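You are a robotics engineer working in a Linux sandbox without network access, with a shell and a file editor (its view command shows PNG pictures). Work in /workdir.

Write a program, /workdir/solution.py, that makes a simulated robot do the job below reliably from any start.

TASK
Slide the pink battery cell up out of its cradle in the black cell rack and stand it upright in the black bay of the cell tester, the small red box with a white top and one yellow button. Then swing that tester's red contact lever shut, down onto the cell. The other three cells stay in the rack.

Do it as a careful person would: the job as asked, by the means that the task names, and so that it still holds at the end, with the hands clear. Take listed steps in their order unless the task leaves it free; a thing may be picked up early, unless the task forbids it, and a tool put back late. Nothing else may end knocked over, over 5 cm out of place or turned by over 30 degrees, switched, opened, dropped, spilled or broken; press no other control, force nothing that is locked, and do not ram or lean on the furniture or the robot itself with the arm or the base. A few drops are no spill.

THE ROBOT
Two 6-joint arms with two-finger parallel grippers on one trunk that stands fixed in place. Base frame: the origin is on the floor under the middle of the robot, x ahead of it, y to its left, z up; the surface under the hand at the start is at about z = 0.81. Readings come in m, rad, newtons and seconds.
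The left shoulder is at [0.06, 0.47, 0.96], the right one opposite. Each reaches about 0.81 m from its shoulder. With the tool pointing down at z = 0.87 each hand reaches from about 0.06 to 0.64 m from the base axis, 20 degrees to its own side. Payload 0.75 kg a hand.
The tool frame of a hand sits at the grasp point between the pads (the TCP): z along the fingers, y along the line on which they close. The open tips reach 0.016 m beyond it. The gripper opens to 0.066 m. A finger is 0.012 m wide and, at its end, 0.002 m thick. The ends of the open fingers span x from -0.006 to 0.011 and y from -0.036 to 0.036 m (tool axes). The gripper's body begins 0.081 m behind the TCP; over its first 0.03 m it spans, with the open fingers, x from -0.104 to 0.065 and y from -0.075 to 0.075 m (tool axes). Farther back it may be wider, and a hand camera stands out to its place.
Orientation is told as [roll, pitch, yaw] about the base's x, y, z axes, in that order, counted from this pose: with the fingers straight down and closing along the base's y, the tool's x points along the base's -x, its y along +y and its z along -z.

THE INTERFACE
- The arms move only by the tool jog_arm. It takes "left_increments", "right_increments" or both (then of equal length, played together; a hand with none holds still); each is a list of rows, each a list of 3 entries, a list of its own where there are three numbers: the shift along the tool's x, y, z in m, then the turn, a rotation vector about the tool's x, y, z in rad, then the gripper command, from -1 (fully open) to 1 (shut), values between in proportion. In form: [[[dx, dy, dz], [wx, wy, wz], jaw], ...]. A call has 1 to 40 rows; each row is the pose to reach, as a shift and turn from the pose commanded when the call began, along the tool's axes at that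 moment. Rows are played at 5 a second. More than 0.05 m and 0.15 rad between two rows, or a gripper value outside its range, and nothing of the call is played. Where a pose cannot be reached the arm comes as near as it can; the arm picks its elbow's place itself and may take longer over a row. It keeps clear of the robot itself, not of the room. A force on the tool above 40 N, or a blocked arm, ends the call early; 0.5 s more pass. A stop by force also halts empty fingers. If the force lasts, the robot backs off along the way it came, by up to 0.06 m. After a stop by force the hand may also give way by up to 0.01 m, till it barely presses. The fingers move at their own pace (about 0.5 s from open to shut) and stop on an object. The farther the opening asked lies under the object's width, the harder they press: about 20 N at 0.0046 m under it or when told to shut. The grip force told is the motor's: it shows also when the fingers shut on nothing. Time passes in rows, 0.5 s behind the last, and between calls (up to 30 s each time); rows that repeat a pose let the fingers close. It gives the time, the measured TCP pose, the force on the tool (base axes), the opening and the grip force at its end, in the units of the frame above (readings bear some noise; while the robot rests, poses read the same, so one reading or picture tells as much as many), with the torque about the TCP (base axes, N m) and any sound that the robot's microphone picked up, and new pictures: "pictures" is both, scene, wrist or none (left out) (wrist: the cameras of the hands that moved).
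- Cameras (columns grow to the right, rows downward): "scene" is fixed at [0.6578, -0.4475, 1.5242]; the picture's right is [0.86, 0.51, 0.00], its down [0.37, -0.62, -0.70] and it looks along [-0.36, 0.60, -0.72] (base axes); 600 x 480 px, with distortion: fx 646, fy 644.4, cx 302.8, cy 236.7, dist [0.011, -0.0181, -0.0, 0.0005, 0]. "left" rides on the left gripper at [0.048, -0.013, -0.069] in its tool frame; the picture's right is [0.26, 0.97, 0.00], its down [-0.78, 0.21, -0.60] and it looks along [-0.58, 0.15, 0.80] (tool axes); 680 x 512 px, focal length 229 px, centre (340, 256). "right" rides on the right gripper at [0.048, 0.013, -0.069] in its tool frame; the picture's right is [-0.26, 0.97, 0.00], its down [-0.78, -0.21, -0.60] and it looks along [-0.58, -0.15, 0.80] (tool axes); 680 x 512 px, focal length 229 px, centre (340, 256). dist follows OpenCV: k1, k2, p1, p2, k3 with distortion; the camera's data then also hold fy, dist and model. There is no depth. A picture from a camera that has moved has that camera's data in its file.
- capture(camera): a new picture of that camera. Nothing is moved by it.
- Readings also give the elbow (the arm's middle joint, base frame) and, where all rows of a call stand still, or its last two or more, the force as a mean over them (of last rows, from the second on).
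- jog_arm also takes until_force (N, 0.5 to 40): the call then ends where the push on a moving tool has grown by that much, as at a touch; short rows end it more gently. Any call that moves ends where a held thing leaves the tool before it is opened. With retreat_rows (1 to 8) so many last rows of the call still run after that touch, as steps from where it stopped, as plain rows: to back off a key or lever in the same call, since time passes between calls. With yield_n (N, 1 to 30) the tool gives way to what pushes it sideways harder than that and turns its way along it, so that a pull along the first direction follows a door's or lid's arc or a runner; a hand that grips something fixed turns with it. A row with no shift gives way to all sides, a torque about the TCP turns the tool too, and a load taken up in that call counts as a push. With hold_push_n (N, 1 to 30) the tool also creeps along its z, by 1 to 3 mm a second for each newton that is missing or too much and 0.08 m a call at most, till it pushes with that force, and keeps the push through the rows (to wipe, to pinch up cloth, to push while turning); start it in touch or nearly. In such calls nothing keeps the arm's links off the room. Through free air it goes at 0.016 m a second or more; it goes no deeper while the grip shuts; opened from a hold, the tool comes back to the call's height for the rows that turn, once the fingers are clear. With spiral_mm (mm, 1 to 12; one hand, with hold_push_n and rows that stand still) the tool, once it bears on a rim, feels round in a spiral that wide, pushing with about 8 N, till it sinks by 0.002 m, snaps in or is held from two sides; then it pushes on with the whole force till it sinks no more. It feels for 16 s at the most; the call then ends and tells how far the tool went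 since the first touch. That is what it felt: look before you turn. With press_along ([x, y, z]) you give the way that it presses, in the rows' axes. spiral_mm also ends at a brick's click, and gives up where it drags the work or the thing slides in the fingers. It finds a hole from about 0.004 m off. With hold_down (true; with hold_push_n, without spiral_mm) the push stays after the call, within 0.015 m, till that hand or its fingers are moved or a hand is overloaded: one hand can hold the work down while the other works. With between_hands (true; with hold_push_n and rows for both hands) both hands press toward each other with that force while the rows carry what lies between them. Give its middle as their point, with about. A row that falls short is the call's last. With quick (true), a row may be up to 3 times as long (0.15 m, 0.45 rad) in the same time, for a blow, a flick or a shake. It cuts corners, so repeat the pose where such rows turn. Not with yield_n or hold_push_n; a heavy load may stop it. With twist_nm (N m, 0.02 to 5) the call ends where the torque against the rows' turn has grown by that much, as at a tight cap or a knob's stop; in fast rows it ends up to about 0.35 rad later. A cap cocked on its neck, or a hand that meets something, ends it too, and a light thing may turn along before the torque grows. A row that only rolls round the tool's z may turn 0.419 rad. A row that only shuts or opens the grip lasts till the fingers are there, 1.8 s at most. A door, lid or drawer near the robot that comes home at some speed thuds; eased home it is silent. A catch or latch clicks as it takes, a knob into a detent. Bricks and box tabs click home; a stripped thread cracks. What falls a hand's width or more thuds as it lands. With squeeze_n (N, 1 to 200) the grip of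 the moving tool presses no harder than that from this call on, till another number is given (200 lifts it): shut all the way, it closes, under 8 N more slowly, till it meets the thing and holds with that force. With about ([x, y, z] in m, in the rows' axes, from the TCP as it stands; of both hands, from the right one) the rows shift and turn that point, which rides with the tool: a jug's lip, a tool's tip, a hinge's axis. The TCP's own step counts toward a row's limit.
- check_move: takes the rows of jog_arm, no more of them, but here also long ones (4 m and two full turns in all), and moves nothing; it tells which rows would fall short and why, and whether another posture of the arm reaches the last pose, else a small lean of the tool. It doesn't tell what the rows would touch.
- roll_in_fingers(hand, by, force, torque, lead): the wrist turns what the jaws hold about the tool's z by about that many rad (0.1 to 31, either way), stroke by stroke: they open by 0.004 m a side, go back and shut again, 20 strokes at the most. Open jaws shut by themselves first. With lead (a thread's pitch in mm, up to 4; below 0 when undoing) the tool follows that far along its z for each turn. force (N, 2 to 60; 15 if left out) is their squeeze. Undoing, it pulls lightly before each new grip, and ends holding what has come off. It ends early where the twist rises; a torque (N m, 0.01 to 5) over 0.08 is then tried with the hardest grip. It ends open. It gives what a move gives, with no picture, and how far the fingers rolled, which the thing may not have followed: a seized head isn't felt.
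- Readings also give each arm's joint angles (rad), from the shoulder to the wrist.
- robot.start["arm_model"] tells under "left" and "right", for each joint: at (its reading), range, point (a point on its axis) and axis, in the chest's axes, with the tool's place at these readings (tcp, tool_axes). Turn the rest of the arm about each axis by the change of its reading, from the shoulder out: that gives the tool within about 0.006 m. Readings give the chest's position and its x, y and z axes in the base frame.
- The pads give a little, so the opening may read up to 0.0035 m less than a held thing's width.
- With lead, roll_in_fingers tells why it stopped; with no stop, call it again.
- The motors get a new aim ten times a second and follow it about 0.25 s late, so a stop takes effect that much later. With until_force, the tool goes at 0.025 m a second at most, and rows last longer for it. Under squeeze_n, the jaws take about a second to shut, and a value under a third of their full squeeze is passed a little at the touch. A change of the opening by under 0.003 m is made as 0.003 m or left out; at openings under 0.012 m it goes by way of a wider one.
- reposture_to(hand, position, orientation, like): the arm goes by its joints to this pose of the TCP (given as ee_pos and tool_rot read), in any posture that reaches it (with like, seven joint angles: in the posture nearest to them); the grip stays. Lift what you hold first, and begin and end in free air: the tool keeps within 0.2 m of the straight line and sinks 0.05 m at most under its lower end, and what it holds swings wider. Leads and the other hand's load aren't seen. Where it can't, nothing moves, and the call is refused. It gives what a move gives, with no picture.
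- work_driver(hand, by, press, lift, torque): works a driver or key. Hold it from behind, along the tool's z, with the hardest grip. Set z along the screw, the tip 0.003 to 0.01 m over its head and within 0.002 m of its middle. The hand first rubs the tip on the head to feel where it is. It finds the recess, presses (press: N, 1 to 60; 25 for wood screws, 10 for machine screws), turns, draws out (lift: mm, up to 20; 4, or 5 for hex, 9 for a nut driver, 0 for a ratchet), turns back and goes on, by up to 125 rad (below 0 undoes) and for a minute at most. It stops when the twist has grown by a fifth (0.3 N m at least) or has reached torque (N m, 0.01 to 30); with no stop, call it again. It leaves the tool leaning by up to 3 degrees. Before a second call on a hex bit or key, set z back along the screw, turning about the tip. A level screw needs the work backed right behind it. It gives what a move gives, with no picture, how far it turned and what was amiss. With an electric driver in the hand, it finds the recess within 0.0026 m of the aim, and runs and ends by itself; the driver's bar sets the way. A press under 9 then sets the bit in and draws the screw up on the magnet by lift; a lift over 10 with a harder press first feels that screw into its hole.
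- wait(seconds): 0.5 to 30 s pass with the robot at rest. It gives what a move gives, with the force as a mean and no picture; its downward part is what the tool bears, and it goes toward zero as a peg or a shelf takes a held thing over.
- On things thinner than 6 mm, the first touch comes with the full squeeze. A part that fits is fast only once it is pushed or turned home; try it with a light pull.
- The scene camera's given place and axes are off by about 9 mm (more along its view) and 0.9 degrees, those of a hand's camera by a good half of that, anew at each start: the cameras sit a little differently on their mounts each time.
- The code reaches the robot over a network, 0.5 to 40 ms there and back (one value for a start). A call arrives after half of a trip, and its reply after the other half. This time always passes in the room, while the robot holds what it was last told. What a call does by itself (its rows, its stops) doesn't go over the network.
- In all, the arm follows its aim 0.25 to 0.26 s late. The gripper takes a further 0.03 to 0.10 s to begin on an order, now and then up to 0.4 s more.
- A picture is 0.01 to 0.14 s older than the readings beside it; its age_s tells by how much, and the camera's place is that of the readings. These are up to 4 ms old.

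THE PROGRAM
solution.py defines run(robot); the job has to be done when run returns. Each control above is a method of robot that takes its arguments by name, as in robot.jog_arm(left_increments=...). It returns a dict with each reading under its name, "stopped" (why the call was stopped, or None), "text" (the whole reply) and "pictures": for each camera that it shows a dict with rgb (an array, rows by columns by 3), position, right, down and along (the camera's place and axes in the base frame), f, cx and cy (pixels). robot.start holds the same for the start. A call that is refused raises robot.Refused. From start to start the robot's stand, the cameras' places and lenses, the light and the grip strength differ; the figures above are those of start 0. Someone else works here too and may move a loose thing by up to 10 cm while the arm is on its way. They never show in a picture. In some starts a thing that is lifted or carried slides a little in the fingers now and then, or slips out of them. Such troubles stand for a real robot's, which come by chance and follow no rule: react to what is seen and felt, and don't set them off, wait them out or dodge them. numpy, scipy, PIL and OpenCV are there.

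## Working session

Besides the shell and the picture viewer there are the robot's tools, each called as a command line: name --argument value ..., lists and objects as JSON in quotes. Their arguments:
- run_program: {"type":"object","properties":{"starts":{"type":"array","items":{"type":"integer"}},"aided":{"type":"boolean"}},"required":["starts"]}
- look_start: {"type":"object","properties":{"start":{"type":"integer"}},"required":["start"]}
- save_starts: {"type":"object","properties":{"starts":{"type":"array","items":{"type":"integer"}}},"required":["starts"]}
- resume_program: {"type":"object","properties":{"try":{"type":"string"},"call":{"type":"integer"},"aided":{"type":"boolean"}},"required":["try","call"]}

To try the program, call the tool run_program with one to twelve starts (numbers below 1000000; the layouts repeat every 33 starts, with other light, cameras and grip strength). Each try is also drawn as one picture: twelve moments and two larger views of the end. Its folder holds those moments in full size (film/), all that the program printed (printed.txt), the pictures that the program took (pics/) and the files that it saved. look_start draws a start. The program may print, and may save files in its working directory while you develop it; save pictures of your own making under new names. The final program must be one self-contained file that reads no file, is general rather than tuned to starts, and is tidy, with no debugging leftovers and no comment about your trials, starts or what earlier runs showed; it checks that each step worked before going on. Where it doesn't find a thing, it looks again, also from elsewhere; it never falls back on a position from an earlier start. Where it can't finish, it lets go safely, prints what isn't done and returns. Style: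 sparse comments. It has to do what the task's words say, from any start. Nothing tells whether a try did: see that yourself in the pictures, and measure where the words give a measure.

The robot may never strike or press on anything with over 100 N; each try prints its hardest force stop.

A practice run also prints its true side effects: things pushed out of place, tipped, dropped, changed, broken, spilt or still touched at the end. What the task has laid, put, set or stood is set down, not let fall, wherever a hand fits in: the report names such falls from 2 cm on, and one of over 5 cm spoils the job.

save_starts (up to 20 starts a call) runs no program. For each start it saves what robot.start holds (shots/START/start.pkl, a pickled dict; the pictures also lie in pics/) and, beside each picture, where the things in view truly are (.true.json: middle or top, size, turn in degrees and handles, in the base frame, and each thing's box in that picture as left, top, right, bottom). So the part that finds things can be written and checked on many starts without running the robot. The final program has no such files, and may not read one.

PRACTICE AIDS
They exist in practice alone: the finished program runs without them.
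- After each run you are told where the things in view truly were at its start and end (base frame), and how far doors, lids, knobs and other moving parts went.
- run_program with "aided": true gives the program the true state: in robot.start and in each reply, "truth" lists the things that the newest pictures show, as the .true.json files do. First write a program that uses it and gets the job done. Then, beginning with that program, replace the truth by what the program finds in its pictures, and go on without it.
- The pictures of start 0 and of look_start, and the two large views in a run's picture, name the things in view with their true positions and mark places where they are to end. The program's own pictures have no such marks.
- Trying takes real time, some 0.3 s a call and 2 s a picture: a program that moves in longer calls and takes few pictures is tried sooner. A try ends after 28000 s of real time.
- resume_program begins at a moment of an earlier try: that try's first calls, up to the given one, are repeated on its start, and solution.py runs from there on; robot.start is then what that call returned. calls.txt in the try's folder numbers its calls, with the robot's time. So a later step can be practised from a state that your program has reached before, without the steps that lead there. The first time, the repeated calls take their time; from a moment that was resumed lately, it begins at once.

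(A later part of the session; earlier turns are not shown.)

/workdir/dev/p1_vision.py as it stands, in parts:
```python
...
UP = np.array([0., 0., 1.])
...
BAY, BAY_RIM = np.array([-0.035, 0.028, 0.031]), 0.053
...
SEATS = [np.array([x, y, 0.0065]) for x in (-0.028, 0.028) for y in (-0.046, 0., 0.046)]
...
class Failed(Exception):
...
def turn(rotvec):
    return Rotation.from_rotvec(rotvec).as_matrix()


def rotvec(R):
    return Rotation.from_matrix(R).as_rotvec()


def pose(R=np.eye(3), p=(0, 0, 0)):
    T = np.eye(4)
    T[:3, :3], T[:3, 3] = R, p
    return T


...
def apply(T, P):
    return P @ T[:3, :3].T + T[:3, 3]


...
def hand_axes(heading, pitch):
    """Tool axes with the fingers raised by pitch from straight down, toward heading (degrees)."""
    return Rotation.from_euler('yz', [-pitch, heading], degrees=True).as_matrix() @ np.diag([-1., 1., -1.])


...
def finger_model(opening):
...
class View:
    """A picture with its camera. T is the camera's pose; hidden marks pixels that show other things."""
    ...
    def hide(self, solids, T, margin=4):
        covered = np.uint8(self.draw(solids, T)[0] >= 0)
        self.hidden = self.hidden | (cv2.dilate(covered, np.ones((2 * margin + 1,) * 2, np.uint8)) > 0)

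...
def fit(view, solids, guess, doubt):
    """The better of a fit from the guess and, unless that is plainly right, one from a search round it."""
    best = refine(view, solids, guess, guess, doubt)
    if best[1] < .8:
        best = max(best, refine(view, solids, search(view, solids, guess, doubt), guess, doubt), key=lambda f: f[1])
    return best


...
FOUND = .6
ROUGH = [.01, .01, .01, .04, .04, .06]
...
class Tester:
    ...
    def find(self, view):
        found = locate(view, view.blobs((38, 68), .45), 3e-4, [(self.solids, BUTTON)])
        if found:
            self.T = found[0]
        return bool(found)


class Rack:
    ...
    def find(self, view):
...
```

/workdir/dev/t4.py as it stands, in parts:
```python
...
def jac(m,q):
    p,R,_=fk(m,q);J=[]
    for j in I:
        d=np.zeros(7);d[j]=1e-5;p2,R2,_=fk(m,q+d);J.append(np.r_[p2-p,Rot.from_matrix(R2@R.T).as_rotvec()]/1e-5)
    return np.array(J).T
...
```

View /tmp/s.png

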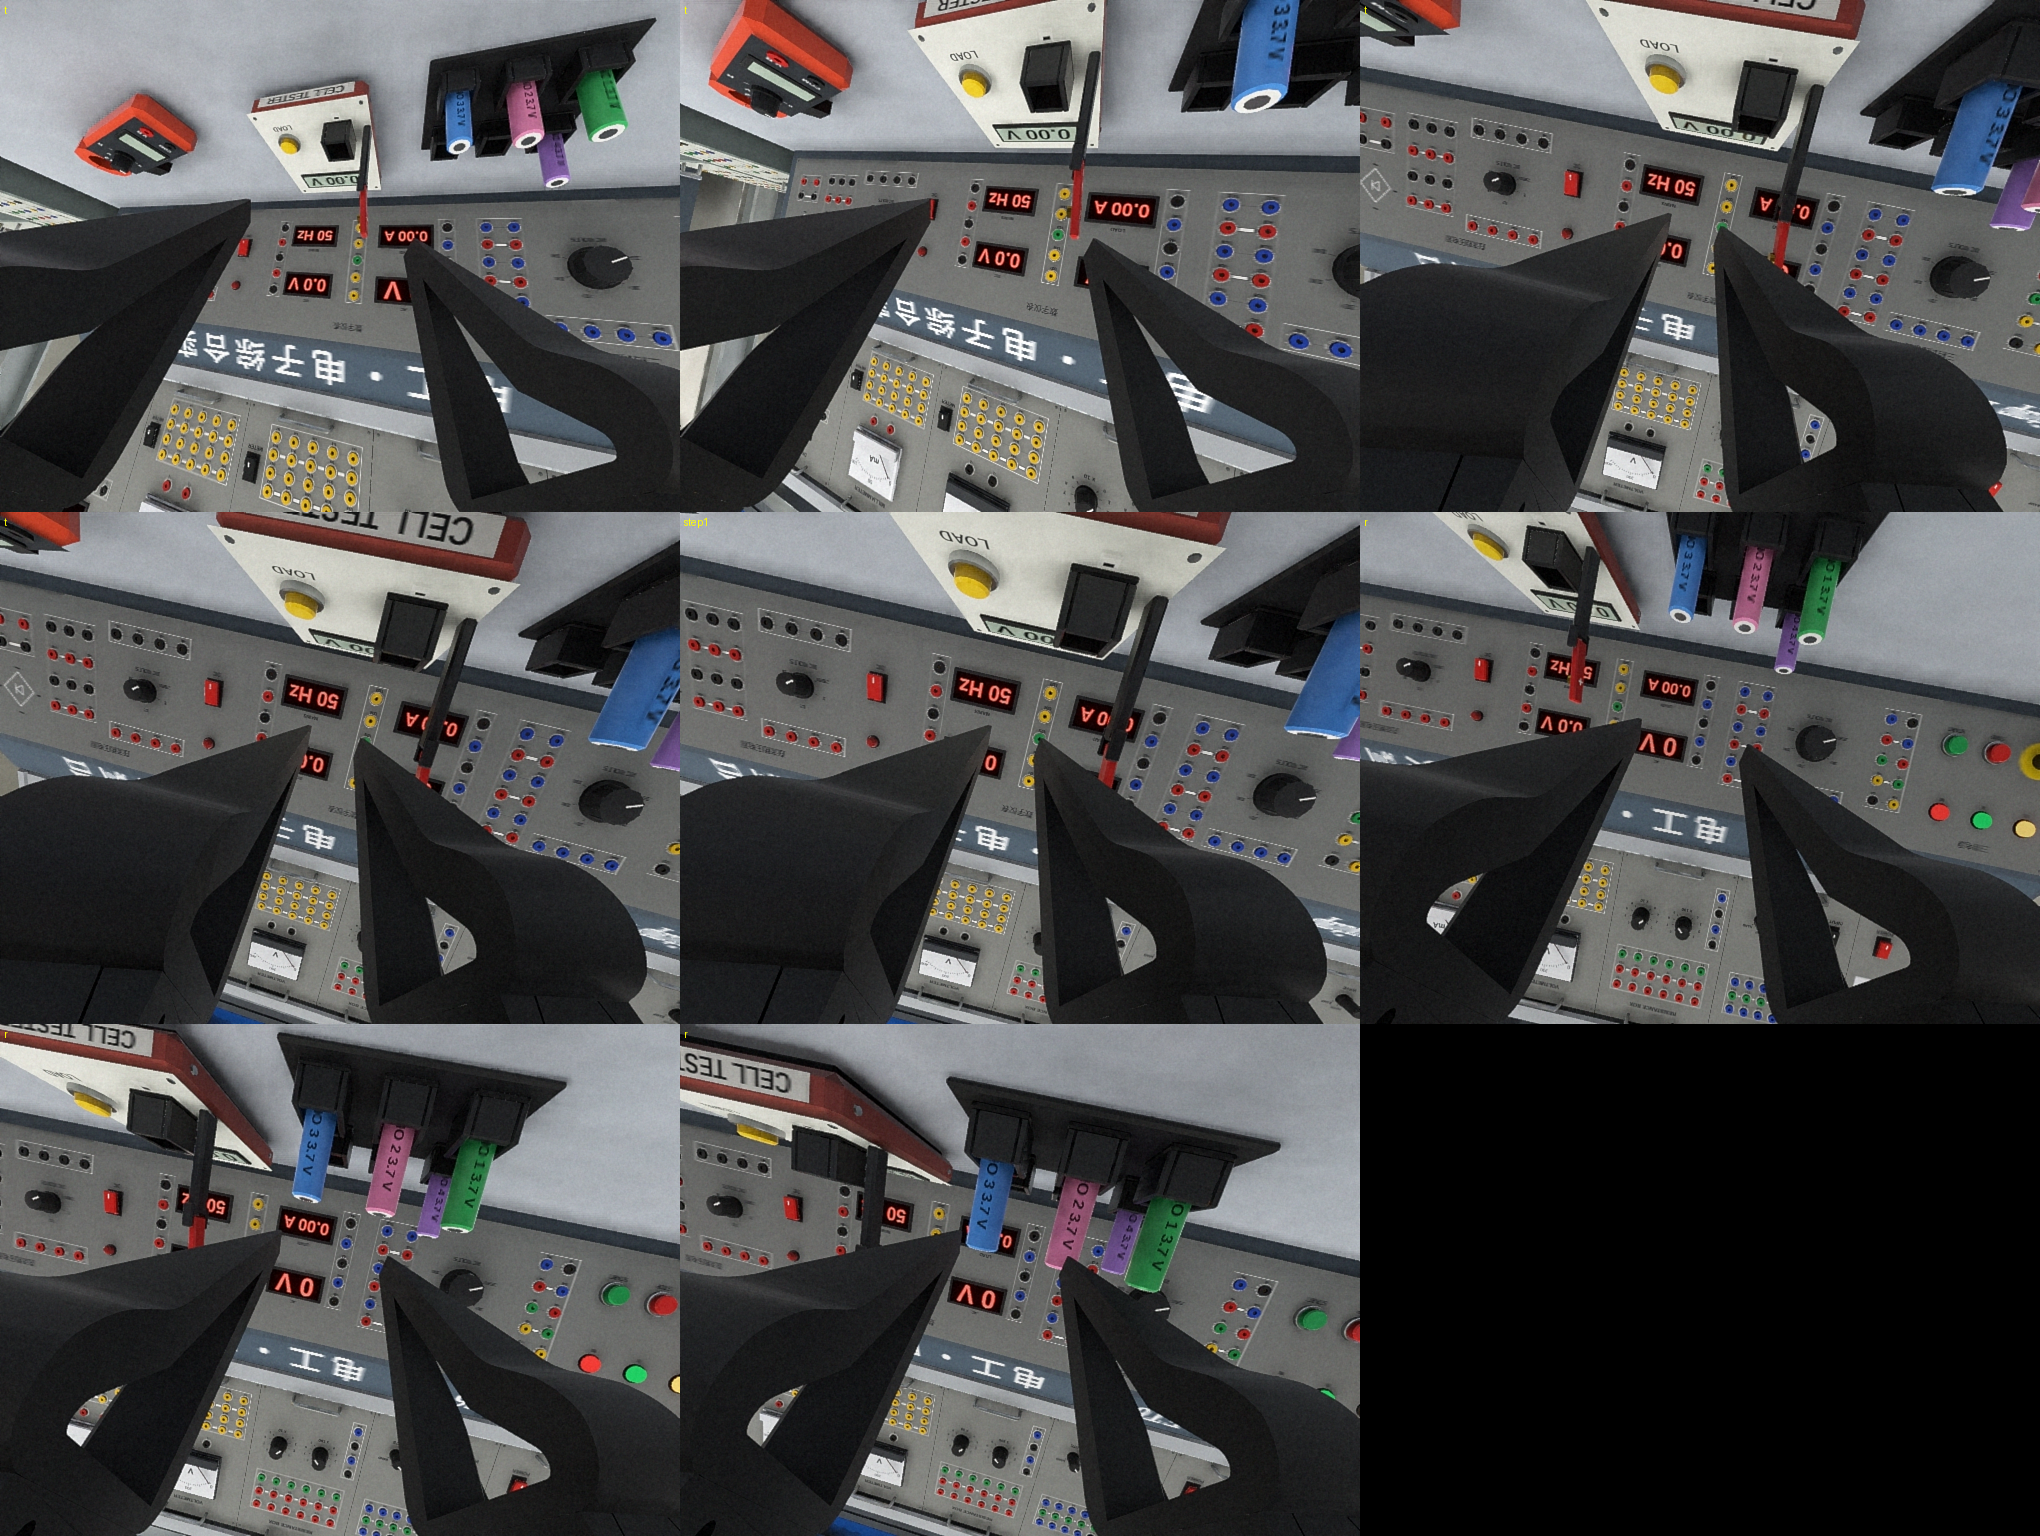

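View /workdir/start0/pics/000_scene.png

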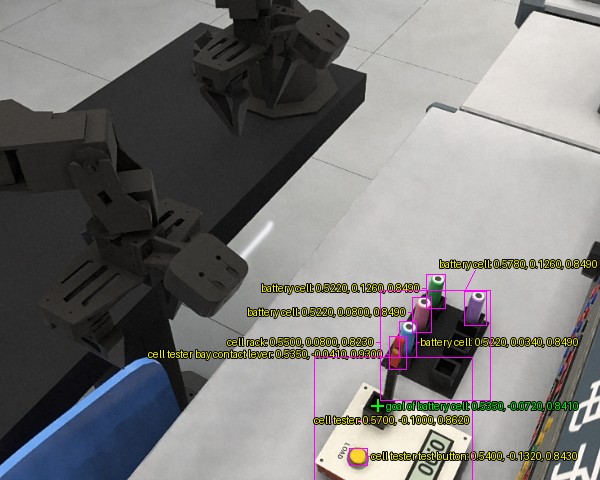

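```bash
cd /workdir && python3 dev/t4.py; python3 - <<'E'
import pickle,numpy as np
np.set_printoptions(precision=1,suppress=True,linewidth=200)
import sys;sys.path.insert(0,'dev')
from t4 import *
n=1
m=pickle.load(open(f'/workdir/shots/{n}/start.pkl','rb'))['arm_model']['left']
st=pickle.load(open(f'/workdir/runs/004_start{n}/steps.pkl','rb'))
q0=np.array(st[0][1]['left_joint angles']);qc=q0.copy();prev=q0
for k,(d,r) in enumerate(st):
    q=np.array(r['left_joint angles'])
    if k: qc[I]+=np.linalg.solve(jac(m,qc),np.r_[d,0,0,0])
    tau=jac(m,q).T@np.r_[r['left_force'],r['left_torque']]
    if k%2: print(k,d*1e3,(qc-q)[I]*1e3,(q-q0)[I]*1e3,np.round(tau,2).tolist(),r['left_force'],r['time'])
E
cat runs/004_start1/calls.txt | head -30
```

```text
[ 1.02  0.68  0.    1.44 -1.48  0.78  1.92] [ 0.61  0.06 -0.01]
0 kp -254.7 res 1.75 tau up 1.79(0.62) dn -0.12(1.94) e up 3.5(0.8) dn -2.4(0.4) 7 9
1 kp -129.7 res 0.99 tau up -0.99(0.37) dn 3.96(0.86) e up 2.4(0.7) dn -39.8(1.2) 5 2
2 kp -348.0 res 0.71 tau up -2.91(0.25) dn 3.76(0.29) e up 17.1(1.7) dn -0.8(1.7) 14 14
3 kp 146.5 res 0.63 tau up 0.90(0.41) dn -0.20(0.67) e up -2.5(1.0) dn -7.8(1.2) 16 17
4 kp 19.0 res 1.69 tau up -0.10(2.68) dn -0.01(2.20) e up -2.2(0.4) dn -10.2(0.7) 6 7
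5 kp 11.3 res 0.05 tau up 0.07(0.02) dn -0.04(0.03) e up 6.1(1.8) dn 1.5(1.9) 24 24
[ 1.07  0.81  0.    1.17 -1.35  0.84  1.75] [-0.3  -0.37  0.53]
0 kp -307.0 res 2.21 tau up 1.41(1.32) dn 0.02(2.77) e up 2.8(0.7) dn -0.8(0.7) 6 7
1 kp -109.9 res 1.17 tau up -0.53(0.52) dn 2.86(0.32) e up 4.6(1.8) dn -38.5(1.1) 4 4
2 kp -306.9 res 1.14 tau up -2.95(0.23) dn 3.57(1.28) e up 14.8(2.9) dn -2.8(4.0) 13 18
3 kp 137.3 res 0.59 tau up 0.95(0.31) dn -0.37(0.42) e up 2.5(1.3) dn -3.4(1.3) 14 17
4 kp 82.9 res 2.23 tau up 0.41(3.14) dn -1.24(2.94) e up 0.5(1.0) dn -8.2(0.5) 5 8
5 kp 6.6 res 0.03 tau up 0.04(0.02) dn -0.04(0.02) e up 4.9(2.5) dn -2.8(2.3) 21 23
1 [ 0. -2.  0.] [ 2.14  2.03 -0.64 -1.43 -1.75  0.72] [ 0.  3. -9.  7.  4. -7.] [-3.36, -0.64, 3.84, 1.03, 2.49, -0.07] [-9.1, 17.9, 2.4] 47.8
3 [ 0. -2.  0.] [ 2.36  3.2  -1.14 -3.31 -2.19  0.09] [  4.  12. -28.  20.   9. -19.] [-3.65, -1.5, 3.21, 0.88, 2.61, 0.0] [-8.5, 18.0, 3.7] 49.3
5 [ 0. -2.  0.] [ 3.53  2.53  0.02 -2.21 -2.55  3.34] [  7.  23. -49.  30.  14. -35.] [-3.2, -0.54, 4.08, 1.1, 2.64, -0.07] [-10.2, 18.8, 2.3] 50.9
7 [0. 2. 0.] [-0.61 -7.88 14.03 -6.3  -7.24  5.15] [  7.  23. -43.  23.  14. -24.] [1.74, -1.2, -2.87, -0.73, -1.34, 0.1] [4.8, -9.1, 1.2] 52.4
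9 [0. 2. 0.] [ -3.81 -18.13  18.69  -8.41 -11.84   7.84] [  6.  23. -28.  14.  14. -14.] [1.99, -0.59, -3.3, -0.91, -1.48, 0.08] [6.7, -12.4, -0.1] 53.9
11 [0. 2. 0.] [ -4.06 -28.22  15.04  -7.54 -11.36   6.42] [ 2. 23. -5.  2.  9.  0.] [3.06, 1.43, -3.2, -0.84, -2.46, 0.04] [9.0, -17.1, -4.0] 55.5
13 [0. 2. 0.] [ -3.38 -39.17  15.07  -8.71 -10.79   5.89] [-3. 24. 14. -8.  4. 13.] [3.92, 2.95, -3.09, -0.79, -3.13, 0.06] [10.3, -20.3, -7.2] 57.0
15 [0. 2. 0.] [ -2.75 -40.97  17.81  -7.91  -9.14   4.27] [ -8.  16.  30. -20.  -2.  27.] [3.25, 3.1, -2.87, -0.72, -2.92, 0.07] [10.8, -19.1, -7.4] 58.6
17 [ 0. -2.  0.] [  1.65 -31.24  -0.78  -2.69  -4.83   0.94] [ -8.  16.  30. -14.  -2.  18.] [-1.18, 3.67, 3.59, 1.06, 0.38, -0.04] [-2.8, 5.8, -5.5] 60.1
19 [ 0. -2.  0.] [  3.   -21.36  -1.67  -2.51  -2.44   0.51] [-5. 16. 12. -3.  0.  6.] [-1.93, 2.33, 3.67, 1.07, 0.87, -0.02] [-4.4, 9.8, -3.0] 61.6
21 [0. 0. 2.] [  1.   -28.55   1.44  -3.32  -1.61   1.63] [-3. 16.  7.  7.  0. -8.] [-1.58, 3.9, 4.15, 1.22, 0.44, -0.03] [-3.3, 7.9, -5.8] 63.2
23 [0. 0. 2.] [  1.   -35.63  -0.65  -3.08  -2.7    1.64] [ -3.  16.   7.  16.   2. -21.] [-1.55, 5.08, 4.28, 1.22, 0.04, -0.08] [-1.3, 5.9, -8.0] 64.7
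25 [0. 0. 2.] [  1.   -38.6   -0.91   1.22  -1.7   -3.43] [ -3.  12.   5.  21.   2. -29.] [0.61, 4.83, 2.52, 0.79, -1.12, -0.02] [0.9, -1.5, -8.3] 66.2
27 [ 0.  0. -2.] [  1.   -31.68   1.45  -7.11  -2.75   4.69] [ -3.  12.   5.  20.   2. -24.] [-0.03, 3.46, 1.82, 0.69, -0.71, 0.06] [1.2, -0.7, -5.9] 67.8
29 [ 0.  0. -2.] [  1.   -24.65   3.62  -9.38  -3.71   7.72] [ -3.  12.   5.  13.   2. -14.] [-0.35, 2.89, 2.36, 0.87, -0.09, 0.07] [-1.4, 2.4, -4.5] 69.3
31 [ 0.  0. -2.] [  1.   -17.52   5.61  -9.6   -4.57   9.65] [-3. 12.  5.  4.  2. -3.] [-1.53, 1.19, 2.65, 0.94, 1.06, 0.1] [-4.4, 7.9, -1.2] 70.9
33 [ 0.  0. -2.] [  1.   -10.28   7.42  -9.75  -5.35   8.5 ] [-3. 12.  5. -5.  2. 11.] [-1.39, 0.01, 1.61, 0.58, 0.99, 0.05] [-3.4, 6.6, 0.7] 72.4
35 [ 0.  0. -2.] [ 1.   -2.95  9.04 -8.84 -8.04  5.24] [ -3.  12.   5. -15.   4.  27.] [-0.46, -1.2, -0.27, -0.01, 0.54, 0.06] [-1.1, 1.8, 2.2] 74.0
37 [0. 0. 2.] [  1.   -10.33   7.51  -2.78  -5.39   1.55] [ -3.  12.   5. -12.   2.  18.] [-0.83, 0.12, 1.16, 0.27, 0.7, -0.04] [-2.5, 4.5, 0.2] 75.5
39 [0. 0. 2.] [  1.   -17.62   5.8    1.34  -4.66  -2.25] [-3. 12.  5. -7.  2.  9.] [-0.35, 1.32, 1.12, 0.26, 0.06, -0.06] [-0.5, 1.5, -2.1] 77.1
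41 [-2.  0.  0.] [  2.97 -23.76  17.55  -5.19  -1.24   4.45] [ 2. 12.  5. -3.  4. 11.] [1.76, 0.74, -2.71, -0.76, -2.34, 0.04] [8.6, -11.9, -2.6] 78.6
43 [-2.  0.  0.] [  3.   -29.79  16.07  -7.47  -2.77   3.92] [ 9. 12. 18. -3. 11. 20.] [1.9, 0.96, -3.16, -0.84, -2.69, 0.07] [10.2, -14.0, -3.3] 80.2
45 [-2.  0.  0.] [  3.08 -35.7   19.38  -7.49  -2.25   7.18] [16. 12. 26. -5. 16. 25.] [3.02, 1.69, -3.14, -0.87, -3.18, 0.04] [9.8, -16.4, -4.8] 81.7
47 [2. 0. 0.] [ -4.03 -29.84   8.18  -5.59  -7.8    1.03] [16. 12. 26. -5. 16. 23.] [1.09, 3.07, 0.79, 0.35, -1.08, 0.06] [1.8, -4.5, -5.7] 83.3
49 [2. 0. 0.] [ -2.09 -23.87  -0.23  -3.44 -11.3    1.66] [ 7. 12. 23. -5. 14. 14.] [-0.89, 2.94, 3.76, 1.17, 1.12, -0.01] [-5.8, 7.2, -4.0] 84.8
51 [2. 0. 0.] [ -2.09 -17.79  -4.87  -1.04  -9.74   0.08] [ 0. 12. 16. -5.  7.  7.] [-1.14, 2.46, 3.94, 1.22, 1.49, 0.0] [-7.1, 8.9, -3.0] 86.4
53 [2. 0. 0.] [ -2.03 -11.59  -0.73  -2.38 -10.14   3.28] [-7. 12.  0. -1.  2. -5.] [-1.69, 1.87, 4.06, 1.17, 1.9, -0.04] [-8.0, 11.1, -1.9] 88.0
55 [2. 0. 0.] [ -1.91  -5.28   1.17  -4.46 -10.47   1.24] [-14.  12. -14.   4.  -3. -12.] [-1.96, -0.96, 3.2, 0.95, 2.66, 0.02] [-10.8, 14.3, 3.0] 89.5
57 [-2.  0.  0.] [  4.94 -11.65  13.38  -7.51  -5.17   5.39] [-14.  12. -14.   4.  -3.  -7.] [0.98, -0.5, -1.87, -0.47, -1.03, 0.07] [4.1, -6.1, 0.2] 91.1
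59 [-2.  0.  0.] [  4.85 -17.9   18.37  -6.3   -0.8    7.32] [-7. 12. -7.  0. -2.  0.] [1.25, 0.12, -2.53, -0.67, -1.89, 0.04] [7.6, -9.7, -1.2] 92.6
1 2.4 s jog_arm
2 4.5 s jog_arm
3 5.2 s jog_arm
4 5.3 s capture
5 6.2 s jog_arm
6 6.3 s capture
7 7.2 s jog_arm
8 7.2 s capture
9 8.2 s jog_arm
10 8.2 s capture
11 9.2 s jog_arm
12 9.2 s capture
13 10.6 s jog_arm
14 12.1 s jog_arm
15 14.0 s jog_arm
16 14.8 s jog_arm
17 14.8 s capture
18 15.8 s jog_arm
19 15.8 s capture
20 16.8 s jog_arm
21 16.8 s capture
22 17.7 s jog_arm
23 17.8 s capture
24 18.7 s jog_arm
25 18.8 s capture
26 20.1 s jog_arm
27 21.9 s jog_arm
28 24.6 s jog_arm
29 25.3 s jog_arm
30 25.4 s capture
```

```bash
cd /workdir && cat > dev/p2_arm.py <<'E'


# ---------------------------------------------------------------- arms

JOINTS = [0, 1, 3, 4, 5, 6]
SLACK = np.array([5, 42, 18, 5.5, 8.5, 6]) * 1e-3
WIDE = 0.066


def between(A, B, parts):
    spin = rotvec(B[:3, :3] @ A[:3, :3].T)
    return [pose(turn(spin * t) @ A[:3, :3], A[:3, 3] + t * (B[:3, 3] - A[:3, 3])) for t in np.arange(1, parts + 1) / parts]


def steps(A, B, length, angle):
    D = inv(A) @ B
    return between(A, B, int(max(norm(D[:3, 3]) / length, norm(rotvec(D[:3, :3])) / angle)) + 1)


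class Arm:
    """Friction stops each joint short of its aim, by lead[0] going down and lead[1] going up.

    These leads are learnt from the moves and added to the next ones.
    """

    def __init__(self, robot, side):
        self.robot, self.side = robot, side
        model = robot.start['arm_model'][side]
        chest = pose(np.transpose(robot.start['chest axes']), robot.start['chest position'])
        self.zero, self.limits, points, axes = (np.array([model[k][j] for j in JOINTS]) for k in ('at', 'range', 'point', 'axis'))
        self.points, self.axes = apply(chest, points), axes / norm(axes, axis=1)[:, None] @ chest[:3, :3].T
        self.tool = chest @ pose(Rotation.from_matrix(np.transpose(model['tool_axes'])).as_matrix(), model['tcp'])
        self.read(robot.start)
        self.aim, self.lead = self.q.copy(), np.outer([-.5, .5], SLACK)
        self.jaw, self.mount = WIDE, np.eye(4)

    def read(self, reply):
        R = Rotation.from_euler('xyz', reply[self.side + '_tool_rot']).as_matrix() @ hand_axes(0, 0)
        self.T = pose(R, reply[self.side + '_ee_pos'])
        self.opening = reply[self.side + '_opening']
        self.q = self.inverse(self.T, np.array(reply[self.side + '_joint angles'])[JOINTS])[0]

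    def forward(self, q):
        """The tool's pose, and a point on each joint's axis with its direction."""
        T, points, axes = np.eye(4), [], []
        for R, point, axis in zip(turn(self.axes * (q - self.zero)[:, None]), self.points, self.axes):
            points.append(apply(T, point))
            axes.append(T[:3, :3] @ axis)
            T = T @ pose(R, point - R @ point)
        return T @ self.tool, np.array(points), np.array(axes)

    def inverse(self, goal, q):
        """Joint angles near q for that pose, and whether they reach it."""
        for _ in range(25):
            T, points, axes = self.forward(q)
            miss = np.r_[goal[:3, 3] - T[:3, 3], .2 * rotvec(goal[:3, :3] @ T[:3, :3].T)]
            if norm(miss) < 1e-5:
                return q, True
            J = np.c_[np.cross(axes, T[:3, 3] - points), .2 * axes].T
            d = np.linalg.solve(J.T @ J + 1e-5 * np.eye(6), J.T @ miss)
            q = np.clip(q + d / max(1, np.abs(d).max() / .4), *self.limits.T)
        return q, False

    def play(self, aims, **options):
        """Send the joint aims as rows. Gives the reason if the robot stopped short."""
        origin = self.forward(self.aim)[0]
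        rows = [origin]
        for aim in aims:
            rows += steps(rows[-1], self.forward(aim)[0], .045, .14)
        self.aim = aims[-1]
        for i in range(1, len(rows), 40):
            moves = inv(rows[i - 1]) @ rows[i:i + 40]
            increments = [[D[:3, 3].tolist(), rotvec(D[:3, :3]).tolist(), 1 - 2 * self.jaw / WIDE] for D in moves]
            reply = self.robot.jog_arm(**{self.side + '_increments': increments}, **options)
            self.read(reply)
            if reply['stopped']:
                self.aim = self.q + self.lead.mean(0)
                return reply['stopped']

    def move(self, *goals, pace=.025, free=True, **options):
        """Go through the poses in straight lines, pace m a row. Unless free, the hand may be touching something."""
        path, start = [self.q], self.T
        for goal in goals:
            for T in steps(start, goal, pace, 4 * pace):
                q, reached = self.inverse(T, path[-1])
                if not reached:
                    raise Failed(f'the {self.side} arm cannot reach {np.round(goal[:3, 3], 3)}')
                path.append(q)
            start = goal
        moving = np.ptp(path, axis=0) > 6e-4
        rising = np.diff(path, axis=0) > 0
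        middle = self.lead.mean(0)
        resting = np.clip(self.aim - self.q, middle - .3 * SLACK, middle + .3 * SLACK)
        leads = np.where(moving, np.where(rising, self.lead[1], self.lead[0]), resting)
        stopped = self.play([path[0] + leads[0], *(path[1:] + leads), path[-1] + leads[-1]], **options)
        if free and not stopped:
            for j in np.flatnonzero(moving):
                self.learn(j, int(rising[-1, j]), far=abs(path[-1][j] - path[0][j]) > .03)
        return stopped

    def learn(self, joint, rising, far):
        width = SLACK[joint] if far else np.ptp(self.lead[:, joint])
        lag = self.aim[joint] - self.q[joint]
        sign = 1 if rising else -1
        if not far:
            width = np.clip(width + sign * (lag - self.lead[rising, joint]), .4 * SLACK[joint], 1.3 * SLACK[joint])
        self.lead[rising, joint], self.lead[1 - rising, joint] = lag, lag - sign * width

    def go(self, *goals, within=.002, pace=.025):
        """Move through free air and correct until the hand is that near the last pose."""
        for _ in range(7):
            stopped = self.move(*goals, pace=pace)
            if stopped:
                raise Failed(f'the {self.side} arm was stopped: {stopped}')
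            goals = goals[-1:]
            D = inv(goals[0]) @ self.T
            if max(norm(D[:3, 3]), .06 * norm(rotvec(D[:3, :3]))) < within:
                break

    def grip(self, opening):
        self.jaw = opening
        self.play([self.aim] * 3)

    def look(self, calibrate=False):
        """A picture from the hand. The fingers' place in it tells how the camera sits on its mount."""
        view = View(self.robot.capture(camera=self.side)['pictures'][self.side])
        fingers = finger_model(self.opening)
        if calibrate:
            seen, share = fit(view, fingers, self.T, [.005] * 3 + [.006] * 3)
            if share > FOUND:
                self.mount = inv(seen) @ self.T
        view.T = self.T @ self.mount @ inv(self.T) @ view.T
        view.hide(fingers, self.T)
        return view
E
cat > dev/log.py <<'E'


# ---- development logging
import pickle
np.set_printoptions(precision=1, suppress=True, linewidth=170)
LOG = []


def note(tag, view=None, **kw):
    LOG.append(dict(tag=tag, view=None if view is None else dict(T=view.T.copy(), n=view.n, hidden=np.packbits(view.hidden)), **kw))


class Tap:
    def __init__(self, robot):
        self._r, self.start, self.Refused = robot, robot.start, robot.Refused
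        self.calls = [('start', {}, robot.start)]

    def __getattr__(self, name):
        def call(**kw):
            r = getattr(self._r, name)(**kw)
            for p in r.get('pictures', {}).values():
                p['n'] = len(self.calls)
            self.calls.append((name, kw, r))
            if r.get('stopped'):
                print('  STOP', len(self.calls) - 1, r['stopped'])
            for line in r['text'].split('\n'):
                if 'sound' in line.lower() or 'heard' in line.lower():
                    print('  SOUND', len(self.calls) - 1, line)
            return r
        return call


_init = View.__init__
def _view(self, picture):
    _init(self, picture)
    self.n = picture.get('n', 0)
View.__init__ = _view

_run = run
def run(robot):
    global TAP
    TAP = Tap(robot)
    try:
        _run(TAP)
    finally:
        pickle.dump(dict(calls=TAP.calls, notes=LOG), open('log.pkl', 'wb'))
E
cat > dev/e3.py <<'E'


def show(arm, goal, tag):
    print(len(TAP.calls) - 1, tag, 'err mm', (arm.T[:3, 3] - goal[:3, 3]) * 1e3, 'deg', np.degrees(rotvec(arm.T[:3, :3] @ goal[:3, :3].T)),
          'lead', arm.lead.mean(0) * 1e3, (arm.lead[1] - arm.lead[0]) * 1e3, 'F', TAP.calls[-1][2].get(arm.side + '_force'))


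_move = Arm.move
def move(self, *goals, **kw):
    r = _move(self, *goals, **kw)
    show(self, goals[-1], 'move')
    return r
Arm.move = move


def track(thing, view, doubt=ROUGH):
    T, share = fit(view, thing.solids, thing.T, doubt)
    print('  track', thing.name, '%.2f' % share, (T[:3, 3] - thing.T[:3, 3]) * 1e3, np.degrees(rotvec(T[:3, :3])))
    if share > FOUND:
        thing.T = T
    else:
        print('  find', thing.find(view))
    note('track', view, solids=[(s.points, s.colour, s.layer, s.traced) for s in thing.solids], T=thing.T)


PINCH = np.array([.003, 0, .006])


def hand_at(frame, point, heading, pitch, back=0., up=0.):
    R = frame[:3, :3] @ hand_axes(heading, pitch)
    ahead = turn(np.radians(heading) * UP)[:, 0]
    return pose(R, apply(frame, point - back * ahead + up * UP) - R @ PINCH)


def run(robot):
    arms = {s: Arm(robot, s) for s in ('left', 'right')}
    tester, rack = Tester(), Rack()
    view = View(robot.start['pictures']['scene'])
    print(tester.find(view), rack.find(view), tester.T[:3, 3] * 1e3, rack.T[:3, 3] * 1e3, rack.seat)
    if rack.T[0, 0] < 0:
        print('flipped')
    a, b = arms['left'], arms['right']
    a.look(calibrate=True)
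    b.go(pose(hand_axes(20, 20), [.33, -.36, 1.08]), within=.03)
    H, P = -5, 62
    spot = SEATS[1] + .046 * UP
    a.jaw = .04
    a.go(hand_at(rack.T, spot, H, 38, .08, .12), within=.03)
    v = a.look(); print(rack.find(v), tester.find(v), rack.cells)
    a.go(hand_at(rack.T, spot, H, P, .06, .03), within=.005)
    v = a.look(); rack.find(v); track(rack, v); print(rack.cells)
    a.go(hand_at(rack.T, spot, H, P, .03, 0), within=.001)
    track(rack, a.look())
    a.grip(.032)
    a.go(hand_at(rack.T, spot, H, P, 0, 0), within=.0005, pace=.008)
    track(rack, a.look())
    a.go(hand_at(rack.T, spot, H, P, 0, 0), within=.0005, pace=.008)
    a.grip(0)
    print('opening', a.opening)
    track(rack, a.look())
    for up in (.005, .01, .02, .035):
        a.move(hand_at(rack.T, spot, H, P, 0, up), pace=.003, free=False)
        v = a.look()
        print('opening', a.opening)
    spot2 = BAY + .046 * UP
    a.go(hand_at(rack.T, spot, H, P, .05, .06), hand_at(tester.T, spot2, H, P, .045, .045), within=.003, pace=.015)
    track(tester, a.look())
    a.go(hand_at(tester.T, spot2, H, P, .03, .03), within=.001, pace=.008)
    track(tester, a.look())
    a.go(hand_at(tester.T, spot2, H, P, 0, .03), within=.0004, pace=.008)
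    track(tester, a.look())
    robot.capture(camera='scene')
    a.go(hand_at(tester.T, spot2, H, P, 0, .026), within=.0004, pace=.008)
    track(tester, a.look())
E
cat dev/p1_vision.py dev/p2_arm.py dev/e3.py dev/log.py > solution.py && python3 - <<'E'
import pickle,sys,time
sys.path.insert(0,'/workdir')
import solution as S, numpy as np
class R: pass
r=R(); r.start=pickle.load(open('/workdir/shots/1/start.pkl','rb'))
a=S.Arm(r,'left'); print(a.q,a.zero,a.forward(a.q)[0]-a.T)
t=time.time(); print(a.inverse(S.pose(S.hand_axes(-5,62),[.53,.03,.9]),a.q),time.time()-t)
E
```

```text
[ 0.9  0.2  1.4 -0.   1.6  0.9] [0.9 0.2 1.4 0.  1.6 0.9] [[ 0.  0. -0. -0.]
 [ 0. -0.  0.  0.]
 [ 0.  0.  0.  0.]
 [ 0.  0.  0.  0.]]
(array([ 1. ,  0.8,  1.3, -1.4,  0.8,  1.8]), True) 0.0012776851654052734
```

run_program --starts '[1]' --aided true

```text
start 1: the program ran to its end; ended at 60 s after 53 calls; force stops 0; side effects: cell is still touched; picture: runs/005_start1/film.png
truly, at the start (base frame, m): battery cell middle [0.522, 0.18, 0.849], turned -90.0 degrees; cell tester bay top [0.535, 0.028, 0.841], turned -90.0 degrees; cell tester bay contact lever middle [0.535, 0.059, 0.93], turned to 95.0 degrees (shut 0.0, open 95.0); battery cell middle [0.522, 0.134, 0.849], turned -90.0 degrees; battery cell middle [0.522, 0.226, 0.849], turned -90.0 degrees; cell rack middle [0.55, 0.18, 0.823], turned -90.0 degrees; battery cell middle [0.578, 0.226, 0.849], turned -90.0 degrees; cell tester test button middle [0.54, -0.032, 0.843], slid to -0.0 (shut 0.0, open 0.003); cell tester middle [0.57, 0.0, 0.862], turned -90.0 degrees; clamp meter second range knob middle [0.525, -0.265, 0.854], turned to 0.0 degrees (shut 0.0, open 150.0); clamp meter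 middle [0.526, -0.267, 0.827], turned -168.0 degrees; second power console voltage knob middle [0.691, 0.32, 0.925], turned to -0.0 degrees (shut 0.0, open 228.0); second desk left drawer middle [0.482, 0.36, 0.691], slid to 0.0 (shut 0.0, open 0.32); second clamp meter jaw trigger middle [0.56, -0.311, 0.827], turned to -0.0 degrees (shut 0.0, open 28.0)
truly, at the end (base frame, m): battery cell middle [0.535, 0.027, 0.9], turned -90.0 degrees; cell tester bay top [0.535, 0.028, 0.841], turned -90.0 degrees; cell tester bay contact lever middle [0.535, 0.059, 0.93], turned to 95.0 degrees (shut 0.0, open 95.0); cell tester test button middle [0.54, -0.032, 0.843], slid to -0.0 (shut 0.0, open 0.003); cell tester middle [0.57, 0.0, 0.862], turned -90.0 degrees; battery cell middle [0.521, 0.135, 0.849], turned -90.0 degrees; cell rack middle [0.549, 0.18, 0.823], turned -90.0 degrees; battery cell middle [0.521, 0.227, 0.849], turned -90.0 degrees; battery cell middle [0.577, 0.226, 0.849], turned -90.0 degrees; second power console direct current switch middle [0.695, -0.19, 0.91], turned to -7.0 degrees (shut -7.0, open 7.0); clamp meter middle [0.526, -0.267, 0.827], turned -168.0 degrees; clamp meter second range knob middle [0.525, -0.265, 0.854], turned to 0.0 degrees (shut 0.0, open 150.0); second power console voltage knob middle [0.691, 0.32, 0.925], turned to -0.0 degrees (shut 0.0, open 228.0); second clamp meter jaw trigger middle [0.56, -0.311, 0.827], turned to -0.0 degrees (shut 0.0, open 28.0); second desk right drawer middle [0.482, -0.24, 0.691], slid to 0.0 (shut 0.0, open 0.32); second power console direct voltage knob middle [0.691, -0.29, 0.93], turned to 0.0 degrees (shut 0.0, open 240.0)
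truly, parts that move: cell tester bay contact lever turns from 0 (shut) to 95 (open) degrees: 95 at the start, 95 to 95 on the way, 95 at the end; cell tester test button slides from 0 (shut) to 3 (open) mm: -0 at the start, -0 to -0 on the way, -0 at the end; clamp meter second range knob turns from 0 (shut) to 150 (open) degrees: 0 at the start, 0 to 0 on the way, 0 at the end; second power console voltage knob turns from 0 (shut) to 228 (open) degrees: -0 at the start, -0 to -0 on the way, -0 at the end; second desk left drawer slides from 0 (shut) to 320 (open) mm: 0 at the start, 0 to 0 on the way, 0 at the end; second clamp meter jaw trigger turns from 0 (shut) to 28 (open) degrees: -0 at the start, -0 to -0 on the way, -0 at the end; second power console direct voltage knob turns from 0 (shut) to 240 (open) degrees: 0 at the start, 0 to 0 on the way, 0 at the end; second desk right drawer slides from 0 (shut) to 320 (open) mm: 0 at the start, 0 to 0 on the way, 0 at the end
1 -0.3] lead [ -0.5 -12.5  -2.9  -0.3   2.   -1.4] [ 6.2 40.9 14.2  2.2  8.9  2.4] F [-10.2, 17.9, 1.4]
35 move err mm [-0.1  1.  -0.2] deg [0.3 0.1 0.1] lead [ -0.4 -12.3  -2.8  -2.7  -0.1   2.7] [ 6.4 40.7 14.4  7.   4.8  7.8] F [7.2, -8.6, -6.7]
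  track cell tester 0.83 [ 0.8 -0.5  1.2] [-0.5  2.6  2.5]
37 move err mm [ 0.3  0.7 -0. ] deg [0.1 0.3 0.4] lead [ -0.3 -14.6   5.6 -15.8  -3.4  13.4] [ 5.  42.  18.   5.5 11.1  6. ] F [-13.5, 17.8, 1.9]
38 move err mm [-1.   0.3 -2.4] deg [-0.1  0.1 -0.3] lead [ -0.2 -13.8  -0.4  -8.2   1.3   2.8] [ 5.2 40.5  7.2  2.2  3.4  2.4] F [14.3, -20.8, -5.9]
39 move err mm [-0.9  0.1 -0.7] deg [ 0.2  0.  -0.4] lead [ -0.2 -12.2  -4.5  -6.1   4.2   4. ] [ 5.2 43.6 15.3  6.3  9.3  2.4] F [-12.7, 18.9, 0.8]
40 move err mm [-0.5  1.  -1.1] deg [-0.2  0.1  0.3] lead [ -0.2 -12.   -6.4  -6.    3.3  -4.5] [ 5.2 44.  19.1  6.6  7.5  2.4] F [-10.2, 14.2, 2.8]
41 move err mm [ 1.  -1.7  4.2] deg [-0.1 -0.1 -0.1] lead [ -0.2 -12.   -0.5  -6.    2.3   9.6] [ 5.2 44.   7.3  6.6  9.5  2.4] F [-7.3, 11.2, 1.4]
42 move err mm [ 0.4 -0.7  0.8] deg [-0.5 -0.3  0. ] lead [ -0.2 -11.8  -2.5   3.2   4.3  -7.2] [ 5.2 44.4  7.2  2.2  5.5  2.4] F [3.1, -5.3, 5.0]
43 move err mm [-1.   0.4 -1.5] deg [ 0.3  0.4 -0. ] lead [ -0.2 -11.8  -3.1  -5.8   3.7   2.8] [ 5.2 44.4  8.5  2.2  4.4  2.4] F [-7.4, 12.4, 0.0]
  track cell tester 0.82 [ 0.1 -1.9  1.8] [-0.7  2.7  2.3]
46 move err mm [ 0.5  0.9 -1.7] deg [ 0.5 -0.   0.3] lead [ -0.2 -14.6   0.2  -5.1  -0.9   4.2] [ 5.2 38.9  7.2  2.2 11.1  5.2] F [-8.5, 11.8, 2.9]
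47 move err mm [ 0.2 -1.2 -1.3] deg [-0.2 -0.  -0.1] lead [ -0.2 -16.5   1.2  -3.4   1.1  -0.2] [ 5.2 42.8  9.2  5.6  7.2  2.4] F [11.9, -18.5, -6.1]
48 move err mm [-0.3 -0.7  1.7] deg [-0.3 -0.  -0.1] lead [ -0.2 -14.8   0.6  -3.7   2.5  -1.4] [ 5.2 39.2  8.1  5.  10.1  4.7] F [15.0, -20.1, -6.7]
49 move err mm [-0.3  0.9 -0. ] deg [ 0.4 -0.   0.2] lead [ -0.2 -14.9   0.6  -4.   -1.1   1.7] [ 5.2 39.   8.1  5.4  3.4  2.4] F [-12.5, 17.6, 2.3]
50 move err mm [-0.4  1.  -0.1] deg [0.4 0.1 0.2] lead [ -0.6 -14.9   0.6  -4.   -4.4   5.3] [ 5.9 39.   8.1  5.4  9.9  7.8] F [-10.0, 13.5, 0.2]
51 move err mm [ 0.5 -0.7 -0.4] deg [-0.1  0.1 -0.2] lead [  0.1 -14.9   0.6  -6.5  -1.8   8.9] [ 4.6 39.   8.1  7.2  4.8  7.8] F [-8.4, 9.1, 0.2]
52 move err mm [ 0.7 -1.3  1.3] deg [-0.6 -0.3  0. ] lead [  0.2 -15.    1.3  -0.5   0.4  -3.2] [ 4.6 39.3  9.5  2.2  9.2  2.4] F [14.0, -17.0, -7.0]
  track cell tester 0.83 [0.1 0.  0.1] [-0.7  2.7  2.4]
```

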